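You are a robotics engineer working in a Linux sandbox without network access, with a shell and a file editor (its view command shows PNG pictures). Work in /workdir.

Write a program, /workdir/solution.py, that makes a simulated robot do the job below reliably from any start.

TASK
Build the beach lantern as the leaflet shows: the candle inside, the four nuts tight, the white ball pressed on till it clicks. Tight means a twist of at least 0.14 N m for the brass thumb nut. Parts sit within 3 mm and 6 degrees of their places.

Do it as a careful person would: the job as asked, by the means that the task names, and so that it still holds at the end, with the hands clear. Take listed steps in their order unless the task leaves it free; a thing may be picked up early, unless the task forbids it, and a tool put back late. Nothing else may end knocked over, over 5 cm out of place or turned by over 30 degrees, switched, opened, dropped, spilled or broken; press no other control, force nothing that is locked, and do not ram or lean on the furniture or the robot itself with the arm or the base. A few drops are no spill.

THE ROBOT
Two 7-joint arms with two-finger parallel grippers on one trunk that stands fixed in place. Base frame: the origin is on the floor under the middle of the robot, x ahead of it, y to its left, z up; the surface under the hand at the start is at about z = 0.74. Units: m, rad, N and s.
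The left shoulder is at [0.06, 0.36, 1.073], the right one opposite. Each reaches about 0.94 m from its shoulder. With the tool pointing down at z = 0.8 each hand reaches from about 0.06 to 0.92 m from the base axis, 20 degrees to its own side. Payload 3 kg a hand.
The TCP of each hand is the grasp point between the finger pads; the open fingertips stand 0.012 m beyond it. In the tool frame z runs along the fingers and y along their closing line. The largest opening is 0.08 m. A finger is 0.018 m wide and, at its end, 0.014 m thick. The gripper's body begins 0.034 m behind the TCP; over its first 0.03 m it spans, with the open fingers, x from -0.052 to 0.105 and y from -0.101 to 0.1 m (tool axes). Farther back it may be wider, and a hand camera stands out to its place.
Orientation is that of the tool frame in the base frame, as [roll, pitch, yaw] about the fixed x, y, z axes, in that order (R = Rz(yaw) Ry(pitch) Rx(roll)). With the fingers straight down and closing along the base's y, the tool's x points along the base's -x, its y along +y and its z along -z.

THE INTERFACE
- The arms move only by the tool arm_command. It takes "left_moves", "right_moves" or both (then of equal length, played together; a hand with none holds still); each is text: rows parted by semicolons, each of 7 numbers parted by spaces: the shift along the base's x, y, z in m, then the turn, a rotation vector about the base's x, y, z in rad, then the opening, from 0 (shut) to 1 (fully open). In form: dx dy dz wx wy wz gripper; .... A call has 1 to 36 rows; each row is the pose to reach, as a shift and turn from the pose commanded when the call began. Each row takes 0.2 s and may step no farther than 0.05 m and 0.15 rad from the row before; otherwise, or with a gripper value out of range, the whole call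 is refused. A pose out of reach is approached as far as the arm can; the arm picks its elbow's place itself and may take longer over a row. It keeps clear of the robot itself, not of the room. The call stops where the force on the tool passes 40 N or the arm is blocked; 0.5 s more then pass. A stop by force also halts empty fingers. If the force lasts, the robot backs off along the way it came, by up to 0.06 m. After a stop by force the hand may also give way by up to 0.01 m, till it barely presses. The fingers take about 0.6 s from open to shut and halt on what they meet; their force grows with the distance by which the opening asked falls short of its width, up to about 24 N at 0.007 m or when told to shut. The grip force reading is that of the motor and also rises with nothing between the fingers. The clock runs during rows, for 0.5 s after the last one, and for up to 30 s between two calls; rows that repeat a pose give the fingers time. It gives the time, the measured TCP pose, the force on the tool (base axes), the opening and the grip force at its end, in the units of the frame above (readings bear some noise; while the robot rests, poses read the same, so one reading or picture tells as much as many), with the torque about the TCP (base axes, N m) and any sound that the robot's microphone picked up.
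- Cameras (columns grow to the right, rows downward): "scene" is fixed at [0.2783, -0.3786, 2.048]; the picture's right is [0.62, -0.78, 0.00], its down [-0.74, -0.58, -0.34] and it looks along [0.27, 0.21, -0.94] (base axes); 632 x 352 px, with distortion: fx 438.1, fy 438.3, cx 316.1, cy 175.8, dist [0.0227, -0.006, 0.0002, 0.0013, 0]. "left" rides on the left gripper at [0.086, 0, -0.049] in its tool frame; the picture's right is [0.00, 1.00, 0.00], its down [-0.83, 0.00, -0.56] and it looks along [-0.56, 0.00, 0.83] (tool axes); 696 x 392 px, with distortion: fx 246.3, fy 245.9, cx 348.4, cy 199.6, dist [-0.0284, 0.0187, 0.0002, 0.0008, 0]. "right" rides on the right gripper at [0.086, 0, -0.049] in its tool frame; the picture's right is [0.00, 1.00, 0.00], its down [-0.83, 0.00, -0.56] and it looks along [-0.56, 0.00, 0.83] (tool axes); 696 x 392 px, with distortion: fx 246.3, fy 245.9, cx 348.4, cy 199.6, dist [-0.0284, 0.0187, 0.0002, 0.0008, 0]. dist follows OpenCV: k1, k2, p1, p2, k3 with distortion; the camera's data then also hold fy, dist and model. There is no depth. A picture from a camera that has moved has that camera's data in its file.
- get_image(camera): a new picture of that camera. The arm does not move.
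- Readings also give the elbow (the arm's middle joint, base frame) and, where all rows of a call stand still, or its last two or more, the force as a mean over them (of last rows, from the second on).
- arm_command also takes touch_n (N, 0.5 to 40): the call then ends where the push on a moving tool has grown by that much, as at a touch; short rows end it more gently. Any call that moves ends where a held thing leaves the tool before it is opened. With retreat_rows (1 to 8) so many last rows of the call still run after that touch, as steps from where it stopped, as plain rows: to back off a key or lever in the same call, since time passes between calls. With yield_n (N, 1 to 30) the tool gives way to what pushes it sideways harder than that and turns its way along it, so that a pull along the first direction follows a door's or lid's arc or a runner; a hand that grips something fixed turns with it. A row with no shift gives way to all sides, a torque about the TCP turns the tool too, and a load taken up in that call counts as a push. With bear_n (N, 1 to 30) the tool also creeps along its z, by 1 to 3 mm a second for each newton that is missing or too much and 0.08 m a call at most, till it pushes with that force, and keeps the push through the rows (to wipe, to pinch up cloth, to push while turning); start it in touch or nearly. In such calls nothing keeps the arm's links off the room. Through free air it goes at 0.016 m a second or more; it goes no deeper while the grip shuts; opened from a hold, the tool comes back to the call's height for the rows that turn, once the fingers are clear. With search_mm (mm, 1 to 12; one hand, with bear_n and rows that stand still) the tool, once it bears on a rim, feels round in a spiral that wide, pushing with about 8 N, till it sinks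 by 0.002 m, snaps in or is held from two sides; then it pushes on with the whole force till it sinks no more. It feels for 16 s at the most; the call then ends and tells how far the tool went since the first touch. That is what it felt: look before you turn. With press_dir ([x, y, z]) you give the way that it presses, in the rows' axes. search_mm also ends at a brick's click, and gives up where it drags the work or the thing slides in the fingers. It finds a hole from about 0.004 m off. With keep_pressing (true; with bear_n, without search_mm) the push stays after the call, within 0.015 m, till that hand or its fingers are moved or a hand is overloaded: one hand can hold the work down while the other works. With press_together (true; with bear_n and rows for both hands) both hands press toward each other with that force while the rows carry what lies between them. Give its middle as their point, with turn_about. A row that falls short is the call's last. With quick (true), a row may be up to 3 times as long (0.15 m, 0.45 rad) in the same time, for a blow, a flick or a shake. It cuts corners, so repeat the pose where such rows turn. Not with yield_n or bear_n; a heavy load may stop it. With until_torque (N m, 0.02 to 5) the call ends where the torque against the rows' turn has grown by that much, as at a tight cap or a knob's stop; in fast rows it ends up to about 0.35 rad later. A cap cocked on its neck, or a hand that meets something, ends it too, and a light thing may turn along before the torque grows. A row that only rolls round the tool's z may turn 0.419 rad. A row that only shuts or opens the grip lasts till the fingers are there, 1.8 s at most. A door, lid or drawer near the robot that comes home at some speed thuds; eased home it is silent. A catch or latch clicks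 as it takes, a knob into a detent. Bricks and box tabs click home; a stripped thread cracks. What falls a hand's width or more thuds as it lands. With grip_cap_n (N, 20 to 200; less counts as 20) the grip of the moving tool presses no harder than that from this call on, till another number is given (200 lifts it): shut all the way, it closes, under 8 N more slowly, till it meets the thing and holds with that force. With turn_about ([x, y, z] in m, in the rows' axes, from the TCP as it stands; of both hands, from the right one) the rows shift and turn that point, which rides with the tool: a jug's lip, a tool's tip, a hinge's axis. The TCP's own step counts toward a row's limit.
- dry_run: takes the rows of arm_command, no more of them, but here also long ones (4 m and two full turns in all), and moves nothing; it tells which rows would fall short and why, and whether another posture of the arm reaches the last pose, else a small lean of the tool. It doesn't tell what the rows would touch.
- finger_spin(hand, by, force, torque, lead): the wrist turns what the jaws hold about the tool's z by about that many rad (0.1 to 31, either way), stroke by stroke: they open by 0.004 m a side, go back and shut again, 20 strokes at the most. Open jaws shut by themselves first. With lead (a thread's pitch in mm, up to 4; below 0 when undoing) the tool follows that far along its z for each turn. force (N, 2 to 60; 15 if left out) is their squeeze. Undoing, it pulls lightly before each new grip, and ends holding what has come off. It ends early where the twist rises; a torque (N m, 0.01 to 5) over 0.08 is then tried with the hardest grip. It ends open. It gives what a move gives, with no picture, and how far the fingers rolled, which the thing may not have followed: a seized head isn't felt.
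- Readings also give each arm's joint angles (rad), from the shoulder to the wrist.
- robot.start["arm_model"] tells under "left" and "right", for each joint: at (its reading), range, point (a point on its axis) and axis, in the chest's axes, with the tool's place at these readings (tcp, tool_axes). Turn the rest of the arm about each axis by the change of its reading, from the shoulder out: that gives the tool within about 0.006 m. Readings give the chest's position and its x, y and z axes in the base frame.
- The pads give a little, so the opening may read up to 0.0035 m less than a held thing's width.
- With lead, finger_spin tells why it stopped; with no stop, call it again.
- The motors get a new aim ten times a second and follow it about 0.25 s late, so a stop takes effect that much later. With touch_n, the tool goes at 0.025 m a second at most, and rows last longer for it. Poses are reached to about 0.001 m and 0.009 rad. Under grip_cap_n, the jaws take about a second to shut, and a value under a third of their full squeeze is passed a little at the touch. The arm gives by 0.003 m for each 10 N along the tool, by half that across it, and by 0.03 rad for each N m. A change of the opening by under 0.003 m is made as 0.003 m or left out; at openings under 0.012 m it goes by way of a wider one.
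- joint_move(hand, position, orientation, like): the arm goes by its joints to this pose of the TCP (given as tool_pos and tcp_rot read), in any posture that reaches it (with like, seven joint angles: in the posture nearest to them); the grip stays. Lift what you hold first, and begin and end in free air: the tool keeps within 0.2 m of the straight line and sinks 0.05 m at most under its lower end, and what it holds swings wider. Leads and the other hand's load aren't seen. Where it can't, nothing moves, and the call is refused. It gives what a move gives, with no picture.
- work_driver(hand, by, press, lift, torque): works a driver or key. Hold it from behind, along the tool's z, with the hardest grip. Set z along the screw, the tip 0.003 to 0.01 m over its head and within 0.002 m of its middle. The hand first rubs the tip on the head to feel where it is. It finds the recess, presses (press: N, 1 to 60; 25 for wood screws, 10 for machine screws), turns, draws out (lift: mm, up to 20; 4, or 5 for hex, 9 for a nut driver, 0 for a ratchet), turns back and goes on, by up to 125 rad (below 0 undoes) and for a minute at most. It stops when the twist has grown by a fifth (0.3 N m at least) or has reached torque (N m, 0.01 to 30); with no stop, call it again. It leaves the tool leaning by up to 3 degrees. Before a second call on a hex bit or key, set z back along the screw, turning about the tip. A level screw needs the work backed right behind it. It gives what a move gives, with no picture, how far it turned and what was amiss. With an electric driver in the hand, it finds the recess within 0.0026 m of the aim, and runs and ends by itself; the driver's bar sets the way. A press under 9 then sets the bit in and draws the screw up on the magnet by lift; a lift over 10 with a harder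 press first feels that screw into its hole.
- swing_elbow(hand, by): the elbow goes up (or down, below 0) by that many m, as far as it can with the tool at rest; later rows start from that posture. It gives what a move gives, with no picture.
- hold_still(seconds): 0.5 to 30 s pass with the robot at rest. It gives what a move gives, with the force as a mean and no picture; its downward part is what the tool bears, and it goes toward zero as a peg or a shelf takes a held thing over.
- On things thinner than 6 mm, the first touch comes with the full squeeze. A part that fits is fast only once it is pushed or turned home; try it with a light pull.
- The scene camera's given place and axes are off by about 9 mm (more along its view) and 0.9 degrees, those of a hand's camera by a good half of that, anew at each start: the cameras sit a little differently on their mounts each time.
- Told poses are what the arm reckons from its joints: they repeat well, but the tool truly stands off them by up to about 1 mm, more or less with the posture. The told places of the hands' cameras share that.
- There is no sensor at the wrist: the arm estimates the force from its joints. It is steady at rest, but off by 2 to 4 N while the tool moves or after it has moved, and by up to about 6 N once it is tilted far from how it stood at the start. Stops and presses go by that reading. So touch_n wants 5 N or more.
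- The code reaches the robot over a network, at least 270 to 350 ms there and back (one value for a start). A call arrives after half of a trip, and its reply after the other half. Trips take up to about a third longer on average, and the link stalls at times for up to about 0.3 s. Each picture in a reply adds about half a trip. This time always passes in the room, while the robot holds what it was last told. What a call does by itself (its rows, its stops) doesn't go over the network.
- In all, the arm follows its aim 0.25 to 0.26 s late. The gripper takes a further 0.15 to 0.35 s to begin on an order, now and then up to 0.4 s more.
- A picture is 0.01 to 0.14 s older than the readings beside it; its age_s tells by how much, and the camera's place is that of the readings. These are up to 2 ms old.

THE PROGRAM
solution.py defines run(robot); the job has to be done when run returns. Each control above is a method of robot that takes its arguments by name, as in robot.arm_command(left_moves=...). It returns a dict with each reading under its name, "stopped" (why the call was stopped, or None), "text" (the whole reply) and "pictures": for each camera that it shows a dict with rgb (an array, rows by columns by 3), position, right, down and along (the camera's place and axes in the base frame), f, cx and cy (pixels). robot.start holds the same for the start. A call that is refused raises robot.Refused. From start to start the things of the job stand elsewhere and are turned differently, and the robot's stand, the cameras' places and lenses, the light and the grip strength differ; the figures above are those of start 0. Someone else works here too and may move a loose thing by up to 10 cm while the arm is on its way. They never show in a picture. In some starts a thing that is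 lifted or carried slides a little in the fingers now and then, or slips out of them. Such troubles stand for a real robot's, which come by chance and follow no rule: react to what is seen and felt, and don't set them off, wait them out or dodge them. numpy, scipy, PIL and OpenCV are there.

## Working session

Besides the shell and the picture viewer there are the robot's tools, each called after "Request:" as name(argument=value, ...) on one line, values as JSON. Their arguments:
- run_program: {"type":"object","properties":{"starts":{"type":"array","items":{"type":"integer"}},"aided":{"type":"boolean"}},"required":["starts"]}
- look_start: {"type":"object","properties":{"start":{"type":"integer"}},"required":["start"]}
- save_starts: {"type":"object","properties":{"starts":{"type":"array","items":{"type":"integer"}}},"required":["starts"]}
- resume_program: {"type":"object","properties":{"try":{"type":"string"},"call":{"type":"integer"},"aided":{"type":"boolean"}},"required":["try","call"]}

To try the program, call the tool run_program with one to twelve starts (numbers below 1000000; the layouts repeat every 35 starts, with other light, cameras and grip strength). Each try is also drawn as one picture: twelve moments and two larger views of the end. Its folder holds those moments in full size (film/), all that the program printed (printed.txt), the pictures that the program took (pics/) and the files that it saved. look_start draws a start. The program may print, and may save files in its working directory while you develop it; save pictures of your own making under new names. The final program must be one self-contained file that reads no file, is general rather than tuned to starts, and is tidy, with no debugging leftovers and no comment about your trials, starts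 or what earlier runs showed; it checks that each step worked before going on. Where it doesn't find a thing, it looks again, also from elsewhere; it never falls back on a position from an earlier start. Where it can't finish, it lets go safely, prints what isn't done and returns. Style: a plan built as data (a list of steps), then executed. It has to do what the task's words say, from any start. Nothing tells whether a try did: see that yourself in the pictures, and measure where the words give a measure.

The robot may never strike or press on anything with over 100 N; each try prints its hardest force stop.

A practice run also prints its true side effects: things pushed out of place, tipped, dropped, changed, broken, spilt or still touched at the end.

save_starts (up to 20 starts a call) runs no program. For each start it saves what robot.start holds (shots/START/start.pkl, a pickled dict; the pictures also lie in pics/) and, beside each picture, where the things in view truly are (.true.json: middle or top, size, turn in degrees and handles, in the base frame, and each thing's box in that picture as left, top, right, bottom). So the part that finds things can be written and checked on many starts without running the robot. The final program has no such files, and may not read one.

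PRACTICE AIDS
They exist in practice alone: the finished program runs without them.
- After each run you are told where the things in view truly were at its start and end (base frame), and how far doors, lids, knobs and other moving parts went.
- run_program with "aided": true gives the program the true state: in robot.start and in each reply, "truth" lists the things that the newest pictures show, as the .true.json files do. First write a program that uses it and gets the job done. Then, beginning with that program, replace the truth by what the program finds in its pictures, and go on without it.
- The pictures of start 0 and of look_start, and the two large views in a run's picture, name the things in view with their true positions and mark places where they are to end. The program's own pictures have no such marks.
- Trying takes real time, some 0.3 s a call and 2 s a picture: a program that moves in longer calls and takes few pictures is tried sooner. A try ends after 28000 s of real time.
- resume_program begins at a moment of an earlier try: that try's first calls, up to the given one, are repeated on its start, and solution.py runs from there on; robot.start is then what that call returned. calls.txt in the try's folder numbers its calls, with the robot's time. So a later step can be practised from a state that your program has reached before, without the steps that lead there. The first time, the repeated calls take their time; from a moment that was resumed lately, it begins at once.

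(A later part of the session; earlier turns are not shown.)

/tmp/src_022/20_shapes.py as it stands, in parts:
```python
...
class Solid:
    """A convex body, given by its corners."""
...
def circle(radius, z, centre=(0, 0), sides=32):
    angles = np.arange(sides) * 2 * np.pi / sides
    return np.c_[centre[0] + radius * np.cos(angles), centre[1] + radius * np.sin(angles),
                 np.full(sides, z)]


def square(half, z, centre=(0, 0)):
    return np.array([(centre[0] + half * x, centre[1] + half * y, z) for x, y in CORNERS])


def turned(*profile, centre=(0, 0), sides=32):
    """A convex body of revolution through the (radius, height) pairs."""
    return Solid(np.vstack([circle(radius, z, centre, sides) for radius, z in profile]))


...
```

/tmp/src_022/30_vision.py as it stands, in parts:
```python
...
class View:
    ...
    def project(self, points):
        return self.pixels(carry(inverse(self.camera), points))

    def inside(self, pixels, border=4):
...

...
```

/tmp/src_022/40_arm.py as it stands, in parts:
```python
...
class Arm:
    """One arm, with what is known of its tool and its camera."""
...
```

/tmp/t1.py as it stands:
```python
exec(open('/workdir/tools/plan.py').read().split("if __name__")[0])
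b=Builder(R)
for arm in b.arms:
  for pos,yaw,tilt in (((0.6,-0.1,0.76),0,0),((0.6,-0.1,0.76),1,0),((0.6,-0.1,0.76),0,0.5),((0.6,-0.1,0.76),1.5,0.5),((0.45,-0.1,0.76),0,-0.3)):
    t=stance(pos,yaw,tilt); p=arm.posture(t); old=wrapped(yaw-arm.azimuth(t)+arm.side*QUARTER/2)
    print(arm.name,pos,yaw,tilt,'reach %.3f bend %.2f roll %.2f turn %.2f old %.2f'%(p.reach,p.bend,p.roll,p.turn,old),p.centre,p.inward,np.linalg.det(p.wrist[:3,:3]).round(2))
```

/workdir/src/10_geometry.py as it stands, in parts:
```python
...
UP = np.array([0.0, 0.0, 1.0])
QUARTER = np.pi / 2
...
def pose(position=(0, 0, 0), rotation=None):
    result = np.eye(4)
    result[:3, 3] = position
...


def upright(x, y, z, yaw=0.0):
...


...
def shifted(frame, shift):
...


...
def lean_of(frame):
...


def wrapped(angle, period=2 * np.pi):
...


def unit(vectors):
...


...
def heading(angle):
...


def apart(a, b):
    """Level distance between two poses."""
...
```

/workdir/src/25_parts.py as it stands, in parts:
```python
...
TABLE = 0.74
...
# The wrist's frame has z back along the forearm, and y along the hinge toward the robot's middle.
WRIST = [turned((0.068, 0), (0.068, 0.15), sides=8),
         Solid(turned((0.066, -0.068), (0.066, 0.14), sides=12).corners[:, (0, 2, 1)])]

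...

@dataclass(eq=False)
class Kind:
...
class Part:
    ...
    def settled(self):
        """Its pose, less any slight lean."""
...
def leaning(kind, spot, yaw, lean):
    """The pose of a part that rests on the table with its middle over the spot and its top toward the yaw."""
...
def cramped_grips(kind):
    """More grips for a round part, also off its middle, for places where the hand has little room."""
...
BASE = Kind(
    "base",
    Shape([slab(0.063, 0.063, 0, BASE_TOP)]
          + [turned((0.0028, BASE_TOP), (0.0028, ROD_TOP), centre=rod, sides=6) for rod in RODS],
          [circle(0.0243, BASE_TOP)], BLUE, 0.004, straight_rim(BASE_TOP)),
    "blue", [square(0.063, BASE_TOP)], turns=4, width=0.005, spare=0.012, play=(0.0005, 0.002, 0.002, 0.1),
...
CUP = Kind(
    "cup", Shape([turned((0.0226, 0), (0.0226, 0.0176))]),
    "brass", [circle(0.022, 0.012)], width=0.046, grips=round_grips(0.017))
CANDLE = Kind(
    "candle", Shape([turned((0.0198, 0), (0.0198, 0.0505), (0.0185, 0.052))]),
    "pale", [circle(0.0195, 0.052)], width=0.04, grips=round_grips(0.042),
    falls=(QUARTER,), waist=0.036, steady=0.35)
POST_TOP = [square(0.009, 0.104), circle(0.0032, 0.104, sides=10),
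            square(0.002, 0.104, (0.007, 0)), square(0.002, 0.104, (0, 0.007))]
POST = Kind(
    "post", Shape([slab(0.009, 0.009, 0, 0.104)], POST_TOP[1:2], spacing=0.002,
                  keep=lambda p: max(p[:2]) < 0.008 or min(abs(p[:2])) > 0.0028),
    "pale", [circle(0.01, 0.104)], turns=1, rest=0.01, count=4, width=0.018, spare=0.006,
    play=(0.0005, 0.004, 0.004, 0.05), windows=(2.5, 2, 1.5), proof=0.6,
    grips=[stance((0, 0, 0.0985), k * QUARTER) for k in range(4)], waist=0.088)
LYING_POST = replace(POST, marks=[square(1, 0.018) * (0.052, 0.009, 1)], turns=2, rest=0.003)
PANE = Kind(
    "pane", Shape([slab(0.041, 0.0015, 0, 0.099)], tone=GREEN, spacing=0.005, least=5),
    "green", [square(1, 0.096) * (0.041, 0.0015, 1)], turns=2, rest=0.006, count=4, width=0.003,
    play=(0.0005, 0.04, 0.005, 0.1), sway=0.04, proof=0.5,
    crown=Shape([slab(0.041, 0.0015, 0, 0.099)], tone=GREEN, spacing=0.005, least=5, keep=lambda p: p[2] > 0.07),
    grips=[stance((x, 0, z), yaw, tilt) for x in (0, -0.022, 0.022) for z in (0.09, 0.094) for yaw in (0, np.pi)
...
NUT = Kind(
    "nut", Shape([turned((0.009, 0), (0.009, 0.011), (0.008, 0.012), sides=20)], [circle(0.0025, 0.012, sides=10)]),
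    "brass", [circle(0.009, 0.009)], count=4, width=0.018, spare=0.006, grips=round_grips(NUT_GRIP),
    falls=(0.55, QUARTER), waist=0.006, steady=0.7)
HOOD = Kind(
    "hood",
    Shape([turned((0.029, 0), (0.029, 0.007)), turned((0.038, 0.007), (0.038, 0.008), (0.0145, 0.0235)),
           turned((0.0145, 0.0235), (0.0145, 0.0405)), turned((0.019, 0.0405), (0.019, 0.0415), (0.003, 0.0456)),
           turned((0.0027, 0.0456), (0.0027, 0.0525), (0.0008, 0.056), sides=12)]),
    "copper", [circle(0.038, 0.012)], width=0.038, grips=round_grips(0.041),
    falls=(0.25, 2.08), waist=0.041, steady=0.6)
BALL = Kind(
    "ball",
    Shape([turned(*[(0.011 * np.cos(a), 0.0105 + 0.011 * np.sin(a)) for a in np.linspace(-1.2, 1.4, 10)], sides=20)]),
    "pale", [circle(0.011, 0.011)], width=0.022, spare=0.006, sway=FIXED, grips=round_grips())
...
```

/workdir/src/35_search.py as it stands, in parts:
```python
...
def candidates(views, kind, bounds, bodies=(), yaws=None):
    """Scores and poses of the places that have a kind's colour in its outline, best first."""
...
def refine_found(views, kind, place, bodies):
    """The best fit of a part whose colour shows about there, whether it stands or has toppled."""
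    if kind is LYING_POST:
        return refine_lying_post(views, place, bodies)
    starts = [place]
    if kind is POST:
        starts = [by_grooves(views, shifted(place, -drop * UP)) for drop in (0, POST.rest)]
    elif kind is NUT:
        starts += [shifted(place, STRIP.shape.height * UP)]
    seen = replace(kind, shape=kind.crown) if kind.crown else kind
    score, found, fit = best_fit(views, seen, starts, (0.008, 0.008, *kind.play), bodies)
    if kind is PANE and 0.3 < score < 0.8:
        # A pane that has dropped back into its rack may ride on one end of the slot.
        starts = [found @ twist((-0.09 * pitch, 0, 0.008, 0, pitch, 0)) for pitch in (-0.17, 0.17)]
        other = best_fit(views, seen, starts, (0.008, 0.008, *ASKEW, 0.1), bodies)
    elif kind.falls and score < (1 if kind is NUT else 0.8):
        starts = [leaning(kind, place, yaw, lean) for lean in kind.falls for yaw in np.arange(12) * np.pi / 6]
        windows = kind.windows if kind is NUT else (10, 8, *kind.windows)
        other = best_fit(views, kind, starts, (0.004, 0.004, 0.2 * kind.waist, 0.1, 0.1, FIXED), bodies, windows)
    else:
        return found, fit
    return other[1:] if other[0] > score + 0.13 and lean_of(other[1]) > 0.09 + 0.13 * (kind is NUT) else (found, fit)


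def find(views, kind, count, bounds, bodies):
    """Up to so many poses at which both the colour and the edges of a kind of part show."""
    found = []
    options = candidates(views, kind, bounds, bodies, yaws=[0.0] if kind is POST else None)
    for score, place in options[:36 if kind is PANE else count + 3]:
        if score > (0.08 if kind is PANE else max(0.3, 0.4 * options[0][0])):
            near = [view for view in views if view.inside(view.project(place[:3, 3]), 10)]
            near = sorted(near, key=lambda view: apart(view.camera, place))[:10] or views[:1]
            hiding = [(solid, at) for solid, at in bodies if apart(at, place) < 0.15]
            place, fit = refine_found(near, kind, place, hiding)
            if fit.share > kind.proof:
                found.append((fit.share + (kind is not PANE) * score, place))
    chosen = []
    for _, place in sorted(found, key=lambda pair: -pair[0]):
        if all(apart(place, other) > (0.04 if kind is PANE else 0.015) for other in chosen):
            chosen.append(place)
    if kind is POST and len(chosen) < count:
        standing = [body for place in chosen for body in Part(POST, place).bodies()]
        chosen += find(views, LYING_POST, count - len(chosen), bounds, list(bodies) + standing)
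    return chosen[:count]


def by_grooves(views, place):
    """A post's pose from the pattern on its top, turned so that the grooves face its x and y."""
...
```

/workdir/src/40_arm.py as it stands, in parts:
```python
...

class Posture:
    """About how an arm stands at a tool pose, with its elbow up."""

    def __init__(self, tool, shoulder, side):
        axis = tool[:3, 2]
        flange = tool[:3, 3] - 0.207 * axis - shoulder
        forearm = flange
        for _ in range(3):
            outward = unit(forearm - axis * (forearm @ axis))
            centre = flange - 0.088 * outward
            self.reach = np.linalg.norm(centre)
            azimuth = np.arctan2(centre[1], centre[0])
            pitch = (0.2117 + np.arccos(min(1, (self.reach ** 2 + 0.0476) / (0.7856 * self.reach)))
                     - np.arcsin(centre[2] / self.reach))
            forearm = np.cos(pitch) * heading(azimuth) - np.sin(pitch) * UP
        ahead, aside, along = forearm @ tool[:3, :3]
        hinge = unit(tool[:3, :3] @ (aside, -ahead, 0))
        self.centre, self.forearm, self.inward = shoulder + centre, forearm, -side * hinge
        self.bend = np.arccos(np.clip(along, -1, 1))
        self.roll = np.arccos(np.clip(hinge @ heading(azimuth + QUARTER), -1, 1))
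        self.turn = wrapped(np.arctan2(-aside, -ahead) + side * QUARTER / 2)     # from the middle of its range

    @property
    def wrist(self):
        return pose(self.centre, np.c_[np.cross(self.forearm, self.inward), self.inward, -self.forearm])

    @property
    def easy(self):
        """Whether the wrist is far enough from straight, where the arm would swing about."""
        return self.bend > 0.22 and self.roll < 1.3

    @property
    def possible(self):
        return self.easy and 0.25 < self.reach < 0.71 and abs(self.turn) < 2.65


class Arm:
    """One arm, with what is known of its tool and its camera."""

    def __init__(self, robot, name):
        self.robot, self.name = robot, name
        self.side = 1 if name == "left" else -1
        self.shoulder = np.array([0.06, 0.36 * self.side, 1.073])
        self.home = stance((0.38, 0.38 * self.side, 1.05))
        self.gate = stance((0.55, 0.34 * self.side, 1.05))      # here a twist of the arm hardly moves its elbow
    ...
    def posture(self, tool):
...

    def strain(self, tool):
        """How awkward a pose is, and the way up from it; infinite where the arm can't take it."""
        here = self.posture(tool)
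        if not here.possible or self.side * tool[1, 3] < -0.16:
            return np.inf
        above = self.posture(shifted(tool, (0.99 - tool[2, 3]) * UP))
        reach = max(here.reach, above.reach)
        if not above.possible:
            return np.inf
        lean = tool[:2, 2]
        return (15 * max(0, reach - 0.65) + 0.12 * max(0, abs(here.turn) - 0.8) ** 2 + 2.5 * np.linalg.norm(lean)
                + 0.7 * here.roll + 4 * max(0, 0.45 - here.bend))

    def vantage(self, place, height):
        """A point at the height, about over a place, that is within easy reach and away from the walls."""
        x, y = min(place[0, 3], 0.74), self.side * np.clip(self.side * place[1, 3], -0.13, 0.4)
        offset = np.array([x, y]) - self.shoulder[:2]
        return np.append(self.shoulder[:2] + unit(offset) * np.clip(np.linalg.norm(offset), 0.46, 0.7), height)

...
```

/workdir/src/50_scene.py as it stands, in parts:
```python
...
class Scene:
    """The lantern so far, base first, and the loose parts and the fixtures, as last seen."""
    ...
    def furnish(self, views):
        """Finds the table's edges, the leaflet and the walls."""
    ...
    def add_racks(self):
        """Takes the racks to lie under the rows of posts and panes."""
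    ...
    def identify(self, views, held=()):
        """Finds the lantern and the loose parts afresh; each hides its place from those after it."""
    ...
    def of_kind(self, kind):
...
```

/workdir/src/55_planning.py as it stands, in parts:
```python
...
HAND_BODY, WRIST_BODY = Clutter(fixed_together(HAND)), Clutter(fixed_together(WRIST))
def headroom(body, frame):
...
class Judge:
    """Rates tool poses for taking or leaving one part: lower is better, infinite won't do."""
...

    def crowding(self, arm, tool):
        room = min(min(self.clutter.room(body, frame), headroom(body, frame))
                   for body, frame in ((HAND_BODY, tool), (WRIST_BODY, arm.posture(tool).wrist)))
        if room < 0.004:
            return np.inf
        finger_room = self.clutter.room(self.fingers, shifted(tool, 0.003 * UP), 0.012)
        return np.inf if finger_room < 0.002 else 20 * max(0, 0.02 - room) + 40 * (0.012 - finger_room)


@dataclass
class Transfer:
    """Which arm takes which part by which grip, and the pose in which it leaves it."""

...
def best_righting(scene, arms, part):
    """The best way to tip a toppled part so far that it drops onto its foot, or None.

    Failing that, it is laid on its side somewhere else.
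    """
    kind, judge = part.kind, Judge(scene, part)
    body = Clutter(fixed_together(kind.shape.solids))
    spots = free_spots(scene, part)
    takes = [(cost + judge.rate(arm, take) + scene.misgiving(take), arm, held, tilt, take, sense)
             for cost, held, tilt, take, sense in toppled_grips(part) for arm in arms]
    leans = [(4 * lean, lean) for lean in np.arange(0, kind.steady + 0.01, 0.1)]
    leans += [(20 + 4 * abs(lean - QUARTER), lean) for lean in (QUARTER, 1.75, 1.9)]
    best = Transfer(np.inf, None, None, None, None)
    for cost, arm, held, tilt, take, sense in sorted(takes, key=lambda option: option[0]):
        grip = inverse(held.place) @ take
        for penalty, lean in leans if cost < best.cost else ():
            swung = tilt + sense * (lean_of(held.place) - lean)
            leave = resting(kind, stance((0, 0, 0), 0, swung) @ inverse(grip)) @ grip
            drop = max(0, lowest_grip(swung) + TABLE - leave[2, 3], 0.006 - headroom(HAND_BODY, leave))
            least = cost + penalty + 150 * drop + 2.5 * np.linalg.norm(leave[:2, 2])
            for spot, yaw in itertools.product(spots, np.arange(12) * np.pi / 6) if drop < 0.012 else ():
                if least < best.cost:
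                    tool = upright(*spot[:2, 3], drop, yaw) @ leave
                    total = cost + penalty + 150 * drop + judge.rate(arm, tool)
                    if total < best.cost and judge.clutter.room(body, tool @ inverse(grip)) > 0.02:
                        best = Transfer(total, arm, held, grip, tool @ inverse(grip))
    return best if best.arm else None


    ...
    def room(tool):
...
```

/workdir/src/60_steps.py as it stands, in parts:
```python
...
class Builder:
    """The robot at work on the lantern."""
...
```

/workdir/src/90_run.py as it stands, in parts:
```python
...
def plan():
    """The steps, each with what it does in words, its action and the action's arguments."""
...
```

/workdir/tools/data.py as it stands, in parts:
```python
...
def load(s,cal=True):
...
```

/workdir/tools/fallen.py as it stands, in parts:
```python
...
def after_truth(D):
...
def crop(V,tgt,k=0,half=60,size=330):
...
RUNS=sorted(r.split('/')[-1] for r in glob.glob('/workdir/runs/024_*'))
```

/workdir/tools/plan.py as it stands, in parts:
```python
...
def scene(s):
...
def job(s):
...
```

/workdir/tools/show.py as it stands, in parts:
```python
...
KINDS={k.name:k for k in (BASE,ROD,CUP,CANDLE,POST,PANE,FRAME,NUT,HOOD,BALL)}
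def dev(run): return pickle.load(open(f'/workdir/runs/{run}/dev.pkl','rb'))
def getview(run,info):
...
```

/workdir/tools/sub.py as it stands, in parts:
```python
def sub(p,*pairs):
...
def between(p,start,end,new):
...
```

```bash
cd /workdir; cat > /tmp/e2.py <<'EOF'
exec(open('/workdir/tools/sub.py').read())
between('40_arm.py','class Posture:','class Arm:','''class Posture:
    """About how an arm stands at a tool pose, with its elbow up."""

    def __init__(self, tool, shoulder, side):
        axis = tool[:3, 2]
        plumb = axis[2] < -0.9995
        flange = forearm = tool[:3, 3] - 0.207 * axis - shoulder
        for _ in range(3):
            outward = unit(flange * (1, 1, 0) if plumb else forearm - axis * (forearm @ axis))
            centre = flange - 0.088 * outward
            reach, azimuth = np.linalg.norm(centre), np.arctan2(centre[1], centre[0])
            pitch = 0.2117 + np.arccos(min(1, (reach ** 2 + 0.0476) / (0.7856 * reach))) - np.arcsin(centre[2] / reach)
            forearm = np.cos(pitch) * heading(azimuth) - np.sin(pitch) * UP
        ahead, aside, _ = outward @ tool[:3, :3]
        hinge = tool[:3, :3] @ (aside, -ahead, 0)
        self.reach, self.centre, self.forearm, self.inward = reach, shoulder + centre, forearm, -side * hinge
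        self.bend = np.arccos(np.clip(forearm @ axis, -1, 1))
        self.roll = np.arccos(np.clip(hinge @ heading(azimuth + QUARTER), -1, 1))
        self.turn = wrapped(np.arctan2(-aside, -ahead) + side * QUARTER / 2)     # from the middle of its range
        # With a tilted tool and a nearly straight wrist the arm would swing about.
        self.calm = plumb or (self.bend > 0.22 and self.roll < 1.3)
        self.possible = self.calm and 0.25 < reach < 0.71 and abs(self.turn) < 2.65

    @property
    def wrist(self):
        return pose(self.centre, np.c_[np.cross(self.forearm, self.inward), self.inward, -self.forearm])


''')
between('40_arm.py','    def strain(','    def vantage(','''    def strain(self, tool):
        """How awkward a pose is, and the way up from it; infinite where the arm can't take it."""
        here = self.posture(tool)
        if not here.possible or self.side * tool[1, 3] < -0.16:
            return np.inf
        above = self.posture(shifted(tool, (0.99 - tool[2, 3]) * UP))
        if not above.possible:
            return np.inf
        return (15 * max(0, here.reach - 0.65, above.reach - 0.65) + 0.12 * max(0, abs(here.turn) - 0.8) ** 2
                + np.linalg.norm(tool[:2, 2]) * (2.5 + 10 * max(0, 0.45 - here.bend)) + 0.7 * here.roll)

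''')
sub('55_planning.py','p.easy','p.calm'); sub('/workdir/tools/plan.py','.easy','.calm')
EOF
python3 /tmp/e2.py; python3 /tmp/t1.py | head -5; timeout 560 python3 tools/plan.py > /tmp/plan_new.txt 2>&1; cat /tmp/plan_new.txt
```

```text
left (0.6, -0.1, 0.76) 0 0 reach 0.630 bend 0.74 roll 0.00 turn 1.49 old 1.49 [ 0.533 -0.043  0.967] [-0.648 -0.761 -0.   ] 1.0
left (0.6, -0.1, 0.76) 1 0 reach 0.630 bend 0.74 roll 0.00 turn 2.49 old 2.49 [ 0.533 -0.043  0.967] [-0.648 -0.761 -0.   ] 1.0
left (0.6, -0.1, 0.76) 0 0.5 reach 0.587 bend 0.36 roll 0.87 turn 2.25 old 1.49 [ 0.493 -0.012  0.937] [-0.873 -0.102 -0.477] 0.99
left (0.6, -0.1, 0.76) 1.5 0.5 reach 0.698 bend 1.36 roll 0.37 turn -3.05 old 2.99 [ 0.541 -0.136  0.974] [-0.806 -0.507 -0.307] 1.0
left (0.45, -0.1, 0.76) 0 -0.3 reach 0.568 bend 0.83 roll 0.29 turn 1.38 old 1.65 [ 0.442 -0.05   0.979] [-0.539 -0.826  0.167] 1.0
0 move ndle 0.49,-0.05|site 0.51,0.01|move nut 0.81,-0.03|nut r3.1/5|move nut 0.88,-0.34|nut r5.3/6 13s
1 site 0.44,0.04|move ndle 0.84,-0.50|pane l2.4/17|pane l3.3/30 12s
2 move nut 0.49,-0.03|site 0.51,0.02|hood r2.7/14 9s
3 site 0.52,-0.02|move ball 0.88,-0.46|ball r3.6/11 9s
4 site 0.44,0.04|hood r7.7/12 11s
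5 site 0.49,0.05|nut r25.7/13|right 89>90|nut r5.8/30|right 90>40|hood r3.5/30 15s
6 site 0.52,-0.02|move nut 0.81,-0.10|hood r2.7/30 13s
7 move nut 0.55,-0.06|site 0.62,-0.04|move nut 0.83,-0.09 13s
8 site 0.50,-0.02 8s
9 site 0.47,0.03|move nut 0.87,-0.12|nut r3.0/30|hood r4.4/11 12s
10 move nut 0.88,-0.30|nut r3.9/6|move ball 0.64,-0.03 14s
11 move ndle 0.53,-0.10|site 0.47,-0.09|move nut 0.87,-0.36 10s
12 site 0.44,-0.08|right 31>11|move nut 0.90,-0.30|nut r3.6/17|move ball 0.85,-0.37 14s
13 site 0.44,-0.08|move nut 0.90,-0.34|nut r3.3/5|hood r3.6/24|move ball 0.60,-0.11 17s
14 site 0.44,-0.09 9s
15 site 0.44,-0.08 9s
16 site 0.52,-0.02|move nut 0.82,-0.05|nut r3.1/30 13s
17 site 0.46,0.05|move nut 0.88,-0.35|nut r3.2/6 12s
18 site 0.51,0.01|move nut 0.78,0.03|nut l4.0/4|move nut 0.86,-0.01|FAIL screw nut 3 on: the nut can't be reached [array([ 0.86 , -0.008]), array([ 0.727, -0.309])] 9s
19 move nut 0.53,-0.03|site 0.44,0.02 11s
20 site 0.44,-0.08 9s
21 site 0.52,-0.04|rame r3.2/26|move nut 0.87,0.27 10s
22 site 0.46,0.03|move nut 0.88,0.24|nut l2.9/10 11s
23 move nut 0.52,0.01|site 0.47,-0.03|nut r7.1/5|right 35>40 11s
24 site 0.44,-0.07 8s
25 move ndle 0.43,-0.05|site 0.45,-0.01|move nut 0.82,0.12|move nut 0.78,0.00 16s
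26 move nut 0.46,0.04|site 0.49,0.03|move ball 0.69,-0.55|ball r3.4/8|UNEASY|UNEASY|UNEASY 14s
27 move cup 0.50,-0.09|site 0.51,-0.07|move nut 0.89,0.23|nut l3.8/8|move ball 0.89,-0.41|ball r3.0/30 11s
28 site 0.48,-0.02|move ball 0.90,-0.40|ball r3.5/16 14s
29 move ndle 0.49,-0.11|site 0.44,-0.10 11s
30 site 0.44,-0.03 10s
31 move nut 0.47,0.03|site 0.48,0.04|move ndle 0.90,-0.37|ndle r3.6/5|nut l7.7/6|right 89>40 18s
32 site 0.48,-0.03|move cup 0.90,-0.34|cup r3.6/14|move ndle 0.90,-0.43|ndle r2.7/30|pane l2.2/30|move ball 0.81,-0.04|ball r2.6/21 20s
33 site 0.44,-0.08|move cup 0.88,-0.36|cup r3.0/8|UNEASY|UNEASY|UNEASY 12s
34 move nut 0.51,-0.08|site 0.54,-0.03 9s
```

```bash
cd /workdir; sed -i 's/leans = \[(4 \* lean, lean)/leans = [(7 * lean, lean)/' src/55_planning.py; cat > /tmp/t2.py <<'EOF'
exec(open('/workdir/tools/plan.py').read().split("if __name__")[0])
b=Builder(R); b.scene=scene(18)
try:
    for name,action,*args in plan()[1:]: action(b,*args)
except Trouble as e: print(e)
sc=b.scene; p=min(sc.of_kind(NUT),key=lambda p:-p.place[0,3]); J=Judge(sc,p); rows=[]
for arm in b.arms:
    for g in cramped_grips(NUT):
        t=p.settled@g; q=arm.posture(t); a=arm.posture(shifted(t,(0.99-t[2,3])*UP))
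        h=min(J.clutter.room(HAND_BODY,t),headroom(HAND_BODY,t))
        if h>0.004 and q.reach<0.73: rows.append((arm.name,t[:3,2].round(2),'reach %.3f %.3f bend %.2f roll %.2f turn %.2f %.2f hand %.3f wrist %.3f fing %.4f'%(q.reach,a.reach,q.bend,q.roll,q.turn,a.turn,h,J.clutter.room(WRIST_BODY,q.wrist),J.clutter.room(J.fingers,shifted(t,0.003*UP)))))
for r in rows[::max(1,len(rows)//25)]: print(*r)
def _play(s,poses,**o):
    for p in poses:
        q=s.posture(p)
        if not q.calm: print('UNEASY',s.name,p[:3,3],p[:3,2],'bend %.2f roll %.2f'%(q.bend,q.roll))
    s.tool=s.reading=poses[-1]; return False
Arm.play=_play
print(job(26))
EOF
python3 /tmp/t2.py
```

```text
the nut can't be reached
left [ 0.51 -0.   -0.86] reach 0.725 0.707 bend 0.67 roll 0.37 turn 1.48 1.41 hand 0.008 wrist -0.019 fing 0.0106
left [ 0.38 -0.22 -0.9 ] reach 0.727 0.710 bend 0.68 roll 0.07 turn -2.50 -2.48 hand 0.012 wrist 0.010 fing 0.0006
left [ 0.4  -0.17 -0.9 ] reach 0.726 0.709 bend 0.68 roll 0.03 turn -2.30 -2.30 hand 0.014 wrist 0.004 fing 0.0030
left [ 0.42 -0.11 -0.9 ] reach 0.727 0.711 bend 0.69 roll 0.12 turn -2.10 -2.13 hand 0.014 wrist -0.004 fing 0.0045
left [ 0.43 -0.06 -0.9 ] reach 0.729 0.714 bend 0.71 roll 0.21 turn -1.91 -1.96 hand 0.014 wrist -0.008 fing 0.0081
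left [ 0.65 -0.09 -0.75] reach 0.711 0.680 bend 0.30 roll 0.54 turn -1.62 -1.71 hand 0.005 wrist -0.015 fing 0.0075
left [ 0.66 -0.   -0.75] reach 0.718 0.690 bend 0.45 roll 0.61 turn -1.47 -1.53 hand 0.005 wrist -0.016 fing 0.0119
left [ 0.56  0.07 -0.83] reach 0.725 0.705 bend 0.67 roll 0.53 turn -1.41 -1.50 hand 0.010 wrist -0.025 fing 0.0072
left [ 0.49 -0.13 -0.86] reach 0.724 0.703 bend 0.59 roll 0.16 turn 1.07 1.04 hand 0.008 wrist -0.013 fing 0.0077
right [ 0.41 -0.   -0.91] reach 0.729 0.716 bend 0.77 roll 0.25 turn -1.37 -1.31 hand 0.015 wrist 0.007 fing 0.0103
right [ 0.4   0.05 -0.91] reach 0.726 0.712 bend 0.74 roll 0.18 turn -1.19 -1.16 hand 0.015 wrist 0.010 fing 0.0081
right [ 0.39  0.11 -0.91] reach 0.724 0.709 bend 0.72 roll 0.10 turn -1.01 -0.99 hand 0.015 wrist 0.014 fing 0.0045
right [ 0.49  0.13 -0.86] reach 0.718 0.697 bend 0.53 roll 0.16 turn -1.06 -1.02 hand 0.008 wrist -0.003 fing 0.0077
right [ 0.47  0.19 -0.86] reach 0.713 0.691 bend 0.44 roll 0.03 turn -0.83 -0.82 hand 0.008 wrist 0.002 fing 0.0035
right [ 0.35  0.2  -0.91] reach 0.729 0.714 bend 0.72 roll 0.07 turn -0.63 -0.64 hand 0.009 wrist 0.030 fing 0.0033
right [ 0.4   0.31 -0.86] reach 0.715 0.694 bend 0.50 roll 0.25 turn -0.35 -0.41 hand 0.006 wrist 0.024 fing 0.0004
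right [ 0.56 -0.07 -0.83] reach 0.723 0.702 bend 0.66 roll 0.52 turn 1.44 1.52 hand 0.009 wrist -0.013 fing 0.0106
right [ 0.43 -0.   -0.9 ] reach 0.726 0.711 bend 0.74 roll 0.28 turn 1.75 1.80 hand 0.014 wrist 0.001 fing 0.0104
right [ 0.66 -0.   -0.75] reach 0.712 0.683 bend 0.39 roll 0.66 turn 1.43 1.53 hand 0.005 wrist -0.022 fing 0.0119
right [ 0.43  0.06 -0.9 ] reach 0.723 0.707 bend 0.71 roll 0.20 turn 1.93 1.97 hand 0.014 wrist 0.004 fing 0.0081
right [ 0.65  0.09 -0.75] reach 0.705 0.673 bend 0.26 roll 0.53 turn 1.64 1.73 hand 0.005 wrist -0.024 fing 0.0076
right [ 0.55  0.15 -0.83] reach 0.713 0.687 bend 0.38 roll 0.22 turn 2.02 2.08 hand 0.008 wrist -0.015 fing 0.0080
right [ 0.4   0.17 -0.9 ] reach 0.720 0.703 bend 0.67 roll 0.02 turn 2.32 2.33 hand 0.015 wrist 0.016 fing 0.0028
right [ 0.38  0.22 -0.9 ] reach 0.725 0.709 bend 0.68 roll 0.08 turn 2.52 2.51 hand 0.010 wrist 0.028 fing 0.0035
right [ 0.49  0.28 -0.83] reach 0.708 0.682 bend 0.33 roll 0.18 turn 2.61 2.56 hand 0.008 wrist 0.008 fing 0.0018
right [ 0.49 -0.13 -0.86] reach 0.730 0.714 bend 0.79 roll 0.49 turn -1.80 -1.69 hand 0.008 wrist -0.006 fing 0.0051
UNEASY right [ 0.515 -0.429  0.911] [ 0.293 -0.039 -0.955] bend 0.15 roll 0.01
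UNEASY right [ 0.515 -0.429  0.871] [ 0.293 -0.039 -0.955] bend 0.06 roll 0.49
UNEASY right [ 0.515 -0.429  0.831] [ 0.293 -0.039 -0.955] bend 0.09 roll 0.01
UNEASY right [ 0.515 -0.429  0.791] [ 0.293 -0.039 -0.955] bend 0.20 roll 0.02
UNEASY right [ 0.515 -0.429  0.791] [ 0.293 -0.039 -0.955] bend 0.20 roll 0.02
UNEASY right [ 0.515 -0.429  0.789] [ 0.293 -0.039 -0.955] bend 0.20 roll 0.02
UNEASY right [ 0.515 -0.429  0.787] [ 0.293 -0.039 -0.955] bend 0.21 roll 0.03
UNEASY right [ 0.515 -0.429  0.785] [ 0.293 -0.039 -0.955] bend 0.21 roll 0.03
UNEASY right [ 0.515 -0.429  0.783] [ 0.293 -0.039 -0.955] bend 0.22 roll 0.03
UNEASY right [ 0.515 -0.429  0.782] [ 0.293 -0.039 -0.955] bend 0.22 roll 0.03
UNEASY right [ 0.515 -0.429  0.811] [ 0.293 -0.039 -0.955] bend 0.15 roll 0.01
UNEASY right [ 0.515 -0.429  0.839] [ 0.293 -0.039 -0.955] bend 0.07 roll 0.02
UNEASY right [ 0.515 -0.429  0.868] [ 0.293 -0.039 -0.955] bend 0.08 roll 0.78
UNEASY right [ 0.515 -0.429  0.897] [ 0.293 -0.039 -0.955] bend 0.11 roll 0.01
UNEASY right [ 0.515 -0.429  0.925] [ 0.293 -0.039 -0.955] bend 0.20 roll 0.02
26 move nut 0.46,0.04|site 0.49,0.03|move ball 0.69,-0.55|ball r3.4/8 12s
```

```bash
cd /workdir; cat > /tmp/e3.py <<'EOF'
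exec(open('/workdir/tools/sub.py').read())
sub('40_arm.py','np.arccos(np.clip(forearm @ axis, -1, 1))','np.arctan2(forearm @ outward, forearm @ axis)','0.25 < reach < 0.71 and','0.25 < reach < 0.714 and')
sub('25_parts.py','turned((0.068, 0), (0.068, 0.15), sides=8)','turned((0.062, 0), (0.062, 0.15), sides=12)','turned((0.066, -0.068), (0.066, 0.14), sides=12)','turned((0.06, -0.062), (0.06, 0.135), sides=12)')
between('55_planning.py','    def crowding(','@dataclass','''    def crowding(self, arm, tool):
        cost = 0.0
        for body, frame, weight, ample in ((HAND_BODY, tool, 20, 0.02), (WRIST_BODY, arm.posture(tool).wrist, 80, 0.03)):
            room = min(self.clutter.room(body, frame), headroom(body, frame))
            if room < 0.004:
                return np.inf
            cost += weight * max(0, ample - room)
        finger_room = self.clutter.room(self.fingers, shifted(tool, 0.003 * UP), 0.012)
        return np.inf if finger_room < 0.002 else cost + 40 * (0.012 - finger_room)


''')
EOF
python3 /tmp/e3.py; cat > tools/det4.py <<'EOF'
exec(open('/workdir/tools/fallen.py').read())
def job(run):
    D=dev(run); t0=time.time()
    sc=Scene(); V=[getview(run,i) for i in D['surveys'][0]]; sc.furnish(V); sc.identify(V); sc.add_racks()
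    if 'after' in D: V=[getview(run,i) for i in D['after']]; T=after_truth(D)
    else: V=[getview(run,i) for i in D['surveys'][1]]; T=[]
    t0=time.time(); sc.identify(V); dt=time.time()-t0; out=[]
    for K,n in {POST:'post',PANE:'pane',HOOD:'hood',CANDLE:'votive',CUP:'cup',NUT:'nut',BALL:'ball'}.items():
        P=sc.of_kind(K); TT=[t for t in T if n in t['name']]
        s='' if len(P)==K.count else 'ONLY%d '%len(P)
        for t in TT:
            p=min(P,key=lambda p:np.linalg.norm(p.middle-t['centre'])) if P else None
            e=np.linalg.norm(p.middle-t['centre'])*1e3 if p else 999; l=np.degrees(lean_of(p.place)) if p else -1
            if t.get('tilt',0)>5 or e>4 or l>5: s+='[true %d got %d err %.0f]'%(t.get('tilt',0),l,e)
        if not TT: s+=' '.join('%.0f@%s'%(np.degrees(lean_of(p.place)),p.middle) for p in P if not p.stands)
        if s: out.append(K.name+' '+s)
    pickle.dump(dict(bounds=sc.bounds,fixtures=[(so.corners,p) for so,p in sc.fixtures],parts=[(p.kind.name,p.place) for p in sc.loose]),open(f'/workdir/tools/scenes/{run}.pkl','wb'))
    return '%s %s %.0fs'%(run,' | '.join(out),dt)
if __name__=='__main__':
    import multiprocessing as mp
    for r in mp.Pool(2).imap(job,sys.argv[1:] or RUNS+['022_start47','022_start61']): print(r,flush=True)
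EOF
timeout 280 python3 tools/plan.py 5 10 13 18 23 26 31 33 0 27; timeout 290 python3 tools/det4.py
```

```text
5 site 0.49,0.05|nut r26.7/13|right 89>90|nut r7.3/15|right 90>29|hood r3.5/30 13s
10 move nut 0.88,-0.30|nut r3.9/6|move ball 0.64,-0.03 14s
13 site 0.44,-0.08|move nut 0.90,-0.34|nut r3.3/5|hood r3.6/24 15s
18 site 0.51,0.01|move nut 0.78,0.03|nut l4.0/4|move nut 0.86,-0.01|nut r6.9/13|right 30>0|hood r3.4/17 15s
23 move nut 0.52,0.01|site 0.47,-0.03|nut r8.9/5|right 35>23 11s
26 move nut 0.46,0.04|site 0.49,0.03|move ball 0.69,-0.55|ball r4.6/10 14s
31 move nut 0.47,0.03|site 0.48,0.04|move ndle 0.90,-0.37|ndle r3.6/5|nut l10.1/6|right 89>40 16s
33 site 0.44,-0.08|move cup 0.88,-0.36|cup r3.1/8 12s
0 move ndle 0.49,-0.05|site 0.51,0.01|move nut 0.81,-0.03|move nut 0.88,-0.34|nut r5.3/6 11s
27 move cup 0.50,-0.09|site 0.51,-0.07|move nut 0.89,0.23|nut l3.1/12|move ball 0.89,-0.41|ball r3.0/30 11s
024_start0 pane ONLY3 [true 15 got 3 err 37] 10s
024_start1 pane ONLY3  | hood 114@[ 0.64  -0.364  0.758] 16s
024_start10 post ONLY3 [true 0 got 0 err 90] | pane ONLY3 [true 38 got 3 err 66] 11s
024_start11 pane ONLY3 [true 90 got 0 err 133] | hood [true 142 got 123 err 23] 13s
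024_start13 pane ONLY3 [true 90 got 2 err 160] 10s
024_start16 pane ONLY3 [true 40 got 1 err 171] | hood [true 18 got 17 err 1] 20s
024_start19 pane ONLY3 [true 26 got 2 err 25] | hood [true 120 got 119 err 1] 16s
024_start21 pane ONLY3 [true 97 got 1 err 196] 10s
024_start22 post [true 90 got 89 err 1] | pane ONLY3 [true 86 got 2 err 190] 12s
024_start25 pane ONLY3 [true 5 got 1 err 13][true 28 got 1 err 23] | hood ONLY0 [true 119 got -1 err 999] 17s
024_start3 post [true 90 got 90 err 1] | pane ONLY3 [true 26 got 2 err 35] | hood [true 11 got 10 err 1] 25s
```

```bash
cd /workdir; timeout 200 python3 tools/det4.py 024_start9 022_start47 022_start61 & cat > /tmp/t3.py <<'EOF'
exec(open('/workdir/tools/fallen.py').read())
ims=[]
for run,K,n in (('024_start10',POST,'post'),('024_start25',HOOD,'hood'),('024_start11',HOOD,'hood'),('024_start1',HOOD,None)):
    D=dev(run); V=[getview(run,i) for i in D['after']]; T=after_truth(D)
    d=pickle.load(open(f'/workdir/tools/scenes/{run}.pkl','rb')); P=[Part(KINDS[a],p) for a,p in d['parts']]
    if n:
        t=max((t for t in T if n in t['name']),key=lambda t:min([np.linalg.norm(p.middle-t['centre']) for p in P if p.kind is K]+[1])); c=np.array(t['centre']); print(run,t)
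    else: c=np.array([0.64,-0.364,0.758])
    for k in (0,1): ims.append(crop(V,c,k))
    bodies=[(Solid(a),p) for a,p in d['fixtures']][:1]+[b for p in P if p.kind in (BASE,POST,PANE) and p.kind is not K for b in p.bodies()]
    for sc_,pl in candidates(V,K,d['bounds'],bodies,yaws=[0.0])[:7]:
        if apart(pl,pose(c))<0.04:
            near=sorted([v for v in V if v.inside(v.project(pl[:3,3]),10)],key=lambda v:apart(v.camera,pl))[:10]
            f,fit=refine_found(near,K,pl,[(s,a) for s,a in bodies if apart(a,pl)<0.15]); print('  cand %.2f'%sc_,pl[:3,3],Part(K,f).middle,'lean %.2f share %.2f'%(lean_of(f),fit.share))
cv2.imwrite('/workdir/view/a.png',np.vstack([np.hstack(ims[:4]),np.hstack(ims[4:])]))
EOF
python3 /tmp/t3.py; wait
```

```text
024_start10 {'name': 'grooved post', 'centre': [0.571, 0.058, 0.792], 'size': [0.018, 0.018, 0.104], 'yaw': -66.0, 'tilt': 0, 'foot_top_z': [0.74, 0.844]}
  cand 0.26 [0.558 0.054 0.75 ] [0.571 0.059 0.792] lean 0.00 share 0.86
024_start25 {'name': 'copper hood', 'centre': [0.67, -0.414, 0.763], 'size': [0.076, 0.076, 0.056], 'yaw': -164.0, 'tilt': 119, 'foot_top_z': [0.71, 0.816]}
  cand 0.44 [ 0.684 -0.426  0.74 ] [ 0.681 -0.423  0.767] lean 0.00 share 0.40
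024_start11 {'name': 'copper hood', 'centre': [0.584, -0.414, 0.763], 'size': [0.076, 0.076, 0.056], 'yaw': -25.0, 'tilt': 142, 'foot_top_z': [0.714, 0.811]}
  cand 0.60 [ 0.592 -0.43   0.74 ] [ 0.594 -0.434  0.757] lean 2.16 share 0.55
  cand 0.47 [ 0.646 -0.374  0.74 ] [ 0.64  -0.364  0.758] lean 1.99 share 0.53
024_start9 pane ONLY3 [true 77 got 2 err 130] | hood [true 120 got 11 err 19] 30s
022_start47 post ONLY3 96@[0.616 0.204 0.757] | candle ONLY0  | cup ONLY0  | nut 31@[ 0.732 -0.157  0.749] 12s
022_start61 post ONLY3  | cup ONLY0  11s
```

View /workdir/view/a.png

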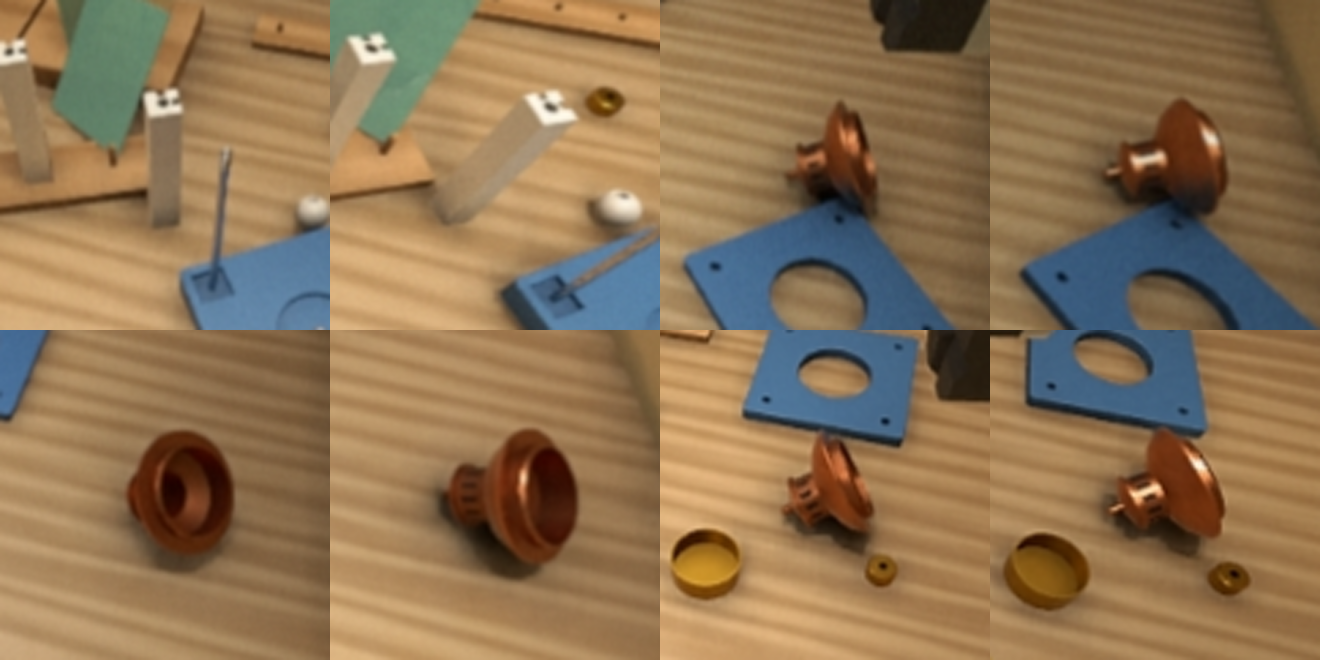

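```bash
cd /workdir; cat > /tmp/e4.py <<'EOF'
exec(open('/workdir/tools/sub.py').read())
sub('25_parts.py',''',
    falls=(QUARTER,), waist=0.036, steady=0.35)''',')','''LYING_POST = replace(POST, marks=[square(1, 0.018) * (0.052, 0.009, 1)], turns=2, rest=0.003)
''','','falls=(0.25, 2.08), waist','falls=(0.25,), proof=0.55, waist')
s=open('/workdir/src/25_parts.py').read()
s+='''
# How a part that has slipped from the fingers may be found instead.
LYING_POST = replace(POST, marks=[square(1, 0.018) * (0.052, 0.009, 1)], turns=2, rest=0.003)
LYING_HOOD = replace(HOOD, marks=[circle(0.032, 0.028)], falls=(2.08, 2.47), proof=0.45)
OTHERWISE = {POST: (replace(POST, rest=0), LYING_POST), HOOD: (LYING_HOOD,)}
'''
open('/workdir/src/25_parts.py','w').write(s)
sub('35_search.py','''    if kind is POST:
        starts = [by_grooves(views, shifted(place, -drop * UP)) for drop in (0, POST.rest)]''','''    if kind.shape is POST.shape:
        starts = [by_grooves(views, upright(*place[:2, 3], TABLE + z)) for z in (POST.rest, 0)]''',
'yaws=[0.0] if kind is POST else None','yaws=[0.0] if kind.turns == 1 else None',
'''        starts = [leaning(kind, place, yaw, lean) for lean in kind.falls for yaw in np.arange(12) * np.pi / 6]
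''','''        starts = [shifted(leaning(kind, place, yaw, lean), 0.008 * (kind is LYING_HOOD) * heading(yaw))
                  for lean in kind.falls for yaw in np.arange(12) * np.pi / 6]
''','''    if kind is POST and len(chosen) < count:
        standing = [body for place in chosen for body in Part(POST, place).bodies()]
        chosen += find(views, LYING_POST, count - len(chosen), bounds, list(bodies) + standing)
''','''    for other in OTHERWISE.get(kind, ()):
        if len(chosen) < count:
            known = [body for place in chosen for body in Part(kind, place).bodies()]
            chosen += [place for place in find(views, other, count - len(chosen), bounds, list(bodies) + known)
                       if all(apart(place, there) > 0.015 for there in chosen)]
''')
EOF
python3 /tmp/e4.py; cat > /tmp/t3.py <<'EOF'
exec(open('/workdir/tools/fallen.py').read())
_rf=refine_found
def refine_found(views,kind,place,bodies):
    f,fit=_rf(views,kind,place,bodies); OUT.append('   %s cand %s -> %s lean %.0f share %.2f'%(kind.turns if kind.shape is POST.shape else kind.falls,place[:2,3],Part(kind,f).middle,np.degrees(lean_of(f)),fit.share)); return f,fit
def job(a):
    global OUT
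    run,K=a[0],KINDS[a[1]]; OUT=[]; t0=time.time()
    D=dev(run); V=[getview(run,i) for i in D.get('after') or D['surveys'][1]]; T=after_truth(D) if 'after' in D else []
    d=pickle.load(open(f'/workdir/tools/scenes/{run}.pkl','rb')); P=[Part(KINDS[a],p) for a,p in d['parts']]
    bodies=[(Solid(a),p) for a,p in d['fixtures']][:1]+[b for p in P if p.kind in ((BASE,POST,PANE) if K is HOOD else (BASE,)) for b in p.bodies()]
    r=find(V,K,K.count,d['bounds'],bodies)
    return '\n'.join(['%s %s found %d %.0fs'%(run,[(t['centre'],t['tilt']) for t in T if 'hood' in t['name'] and K is HOOD],len(r),time.time()-t0)]+OUT)
import multiprocessing as mp
for r in mp.Pool(2).imap(job,[('024_start%d'%s,'hood') for s in (25,11,1,9,19,16,3,0,13)]+[('024_start10','post'),('022_start61','post')]): print(r,flush=True)
EOF
timeout 400 python3 /tmp/t3.py
```

```text
024_start25 [([0.67, -0.414, 0.763], 119)] found 1 10s
   (0.25,) cand [ 0.684 -0.426] -> [ 0.681 -0.423  0.767] lean 0 share 0.40
   (2.08, 2.47) cand [ 0.674 -0.424] -> [ 0.671 -0.413  0.762] lean 119 share 0.67
024_start11 [([0.584, -0.414, 0.763], 142)] found 1 10s
   (0.25,) cand [ 0.592 -0.43 ] -> [ 0.594 -0.429  0.768] lean 0 share 0.42
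   (2.08, 2.47) cand [ 0.574 -0.42 ] -> [ 0.585 -0.414  0.762] lean 143 share 0.71
   (2.08, 2.47) cand [ 0.598 -0.428] -> [ 0.585 -0.414  0.762] lean 143 share 0.69
024_start1 [] found 1 7s
   (0.25,) cand [ 0.646 -0.374] -> [ 0.642 -0.374  0.768] lean 0 share 0.37
   (2.08, 2.47) cand [ 0.634 -0.368] -> [ 0.633 -0.357  0.765] lean 118 share 0.68
024_start9 [([0.819, -0.428, 0.763], 120)] found 1 22s
   (0.25,) cand [ 0.828 -0.448] -> [ 0.826 -0.446  0.765] lean 12 share 0.50
   (0.25,) cand [ 0.656 -0.416] -> [ 0.661 -0.419  0.768] lean 0 share 0.35
   (0.25,) cand [ 0.656 -0.414] -> [ 0.66  -0.416  0.768] lean 0 share 0.39
   (0.25,) cand [ 0.658 -0.416] -> [ 0.663 -0.419  0.768] lean 0 share 0.35
   (2.08, 2.47) cand [ 0.812 -0.436] -> [ 0.818 -0.429  0.764] lean 120 share 0.66
   (2.08, 2.47) cand [ 0.652 -0.402] -> [ 0.652 -0.406  0.756] lean 134 share 0.47
024_start19 [([0.736, -0.491, 0.763], 120)] found 1 9s
   (0.25,) cand [ 0.728 -0.492] -> [ 0.726 -0.493  0.768] lean 0 share 0.51
   (2.08, 2.47) cand [ 0.726 -0.496] -> [ 0.736 -0.492  0.763] lean 120 share 0.68
024_start16 [([0.778, -0.283, 0.775], 18)] found 1 4s
   (0.25,) cand [ 0.784 -0.282] -> [ 0.778 -0.284  0.776] lean 18 share 0.79
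024_start3 [([0.712, -0.162, 0.773], 11)] found 1 5s
   (0.25,) cand [ 0.714 -0.164] -> [ 0.712 -0.161  0.773] lean 11 share 0.88
024_start0 [([0.591, -0.282, 0.768], 0)] found 1 1s
   (0.25,) cand [ 0.59  -0.282] -> [ 0.591 -0.283  0.768] lean 0 share 0.85
024_start13 [([0.864, -0.387, 0.768], 0)] found 1 1s
   (0.25,) cand [ 0.86  -0.386] -> [ 0.864 -0.387  0.768] lean 0 share 0.83
024_start10 [] found 4 4s
   1 cand [0.536 0.238] -> [0.537 0.239 0.802] lean 0 share 0.80
   1 cand [0.556 0.192] -> [0.557 0.193 0.802] lean 0 share 0.81
   1 cand [0.576 0.146] -> [0.578 0.147 0.802] lean 0 share 0.89
   1 cand [0.756 0.42 ] -> [0.762 0.437 0.792] lean 0 share 0.38
   1 cand [ 0.598 -0.07 ] -> [ 0.603 -0.062  0.792] lean 0 share 0.20
   1 cand [0.57  0.058] -> [0.571 0.059 0.792] lean 0 share 0.86
   1 cand [0.76  0.424] -> [0.762 0.437 0.792] lean 0 share 0.38
   1 cand [ 0.598 -0.064] -> [ 0.589 -0.067  0.792] lean 0 share 0.22
022_start61 [] found 3 5s
   1 cand [0.626 0.19 ] -> [0.626 0.19  0.803] lean 0 share 0.81
   1 cand [0.63 0.14] -> [0.632 0.14  0.802] lean 0 share 0.78
   1 cand [0.636 0.09 ] -> [0.637 0.09  0.802] lean 0 share 0.86
   1 cand [0.758 0.384] -> [0.764 0.396 0.792] lean 0 share 0.39
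   1 cand [0.45  0.368] -> [0.452 0.374 0.802] lean 0 share 0.36
   1 cand [0.762 0.386] -> [0.764 0.396 0.792] lean 0 share 0.39
   1 cand [0.454 0.398] -> [0.446 0.393 0.792] lean 0 share 0.38
   1 cand [ 0.596 -0.5  ] -> [ 0.597 -0.504  0.792] lean 0 share 0.26
```

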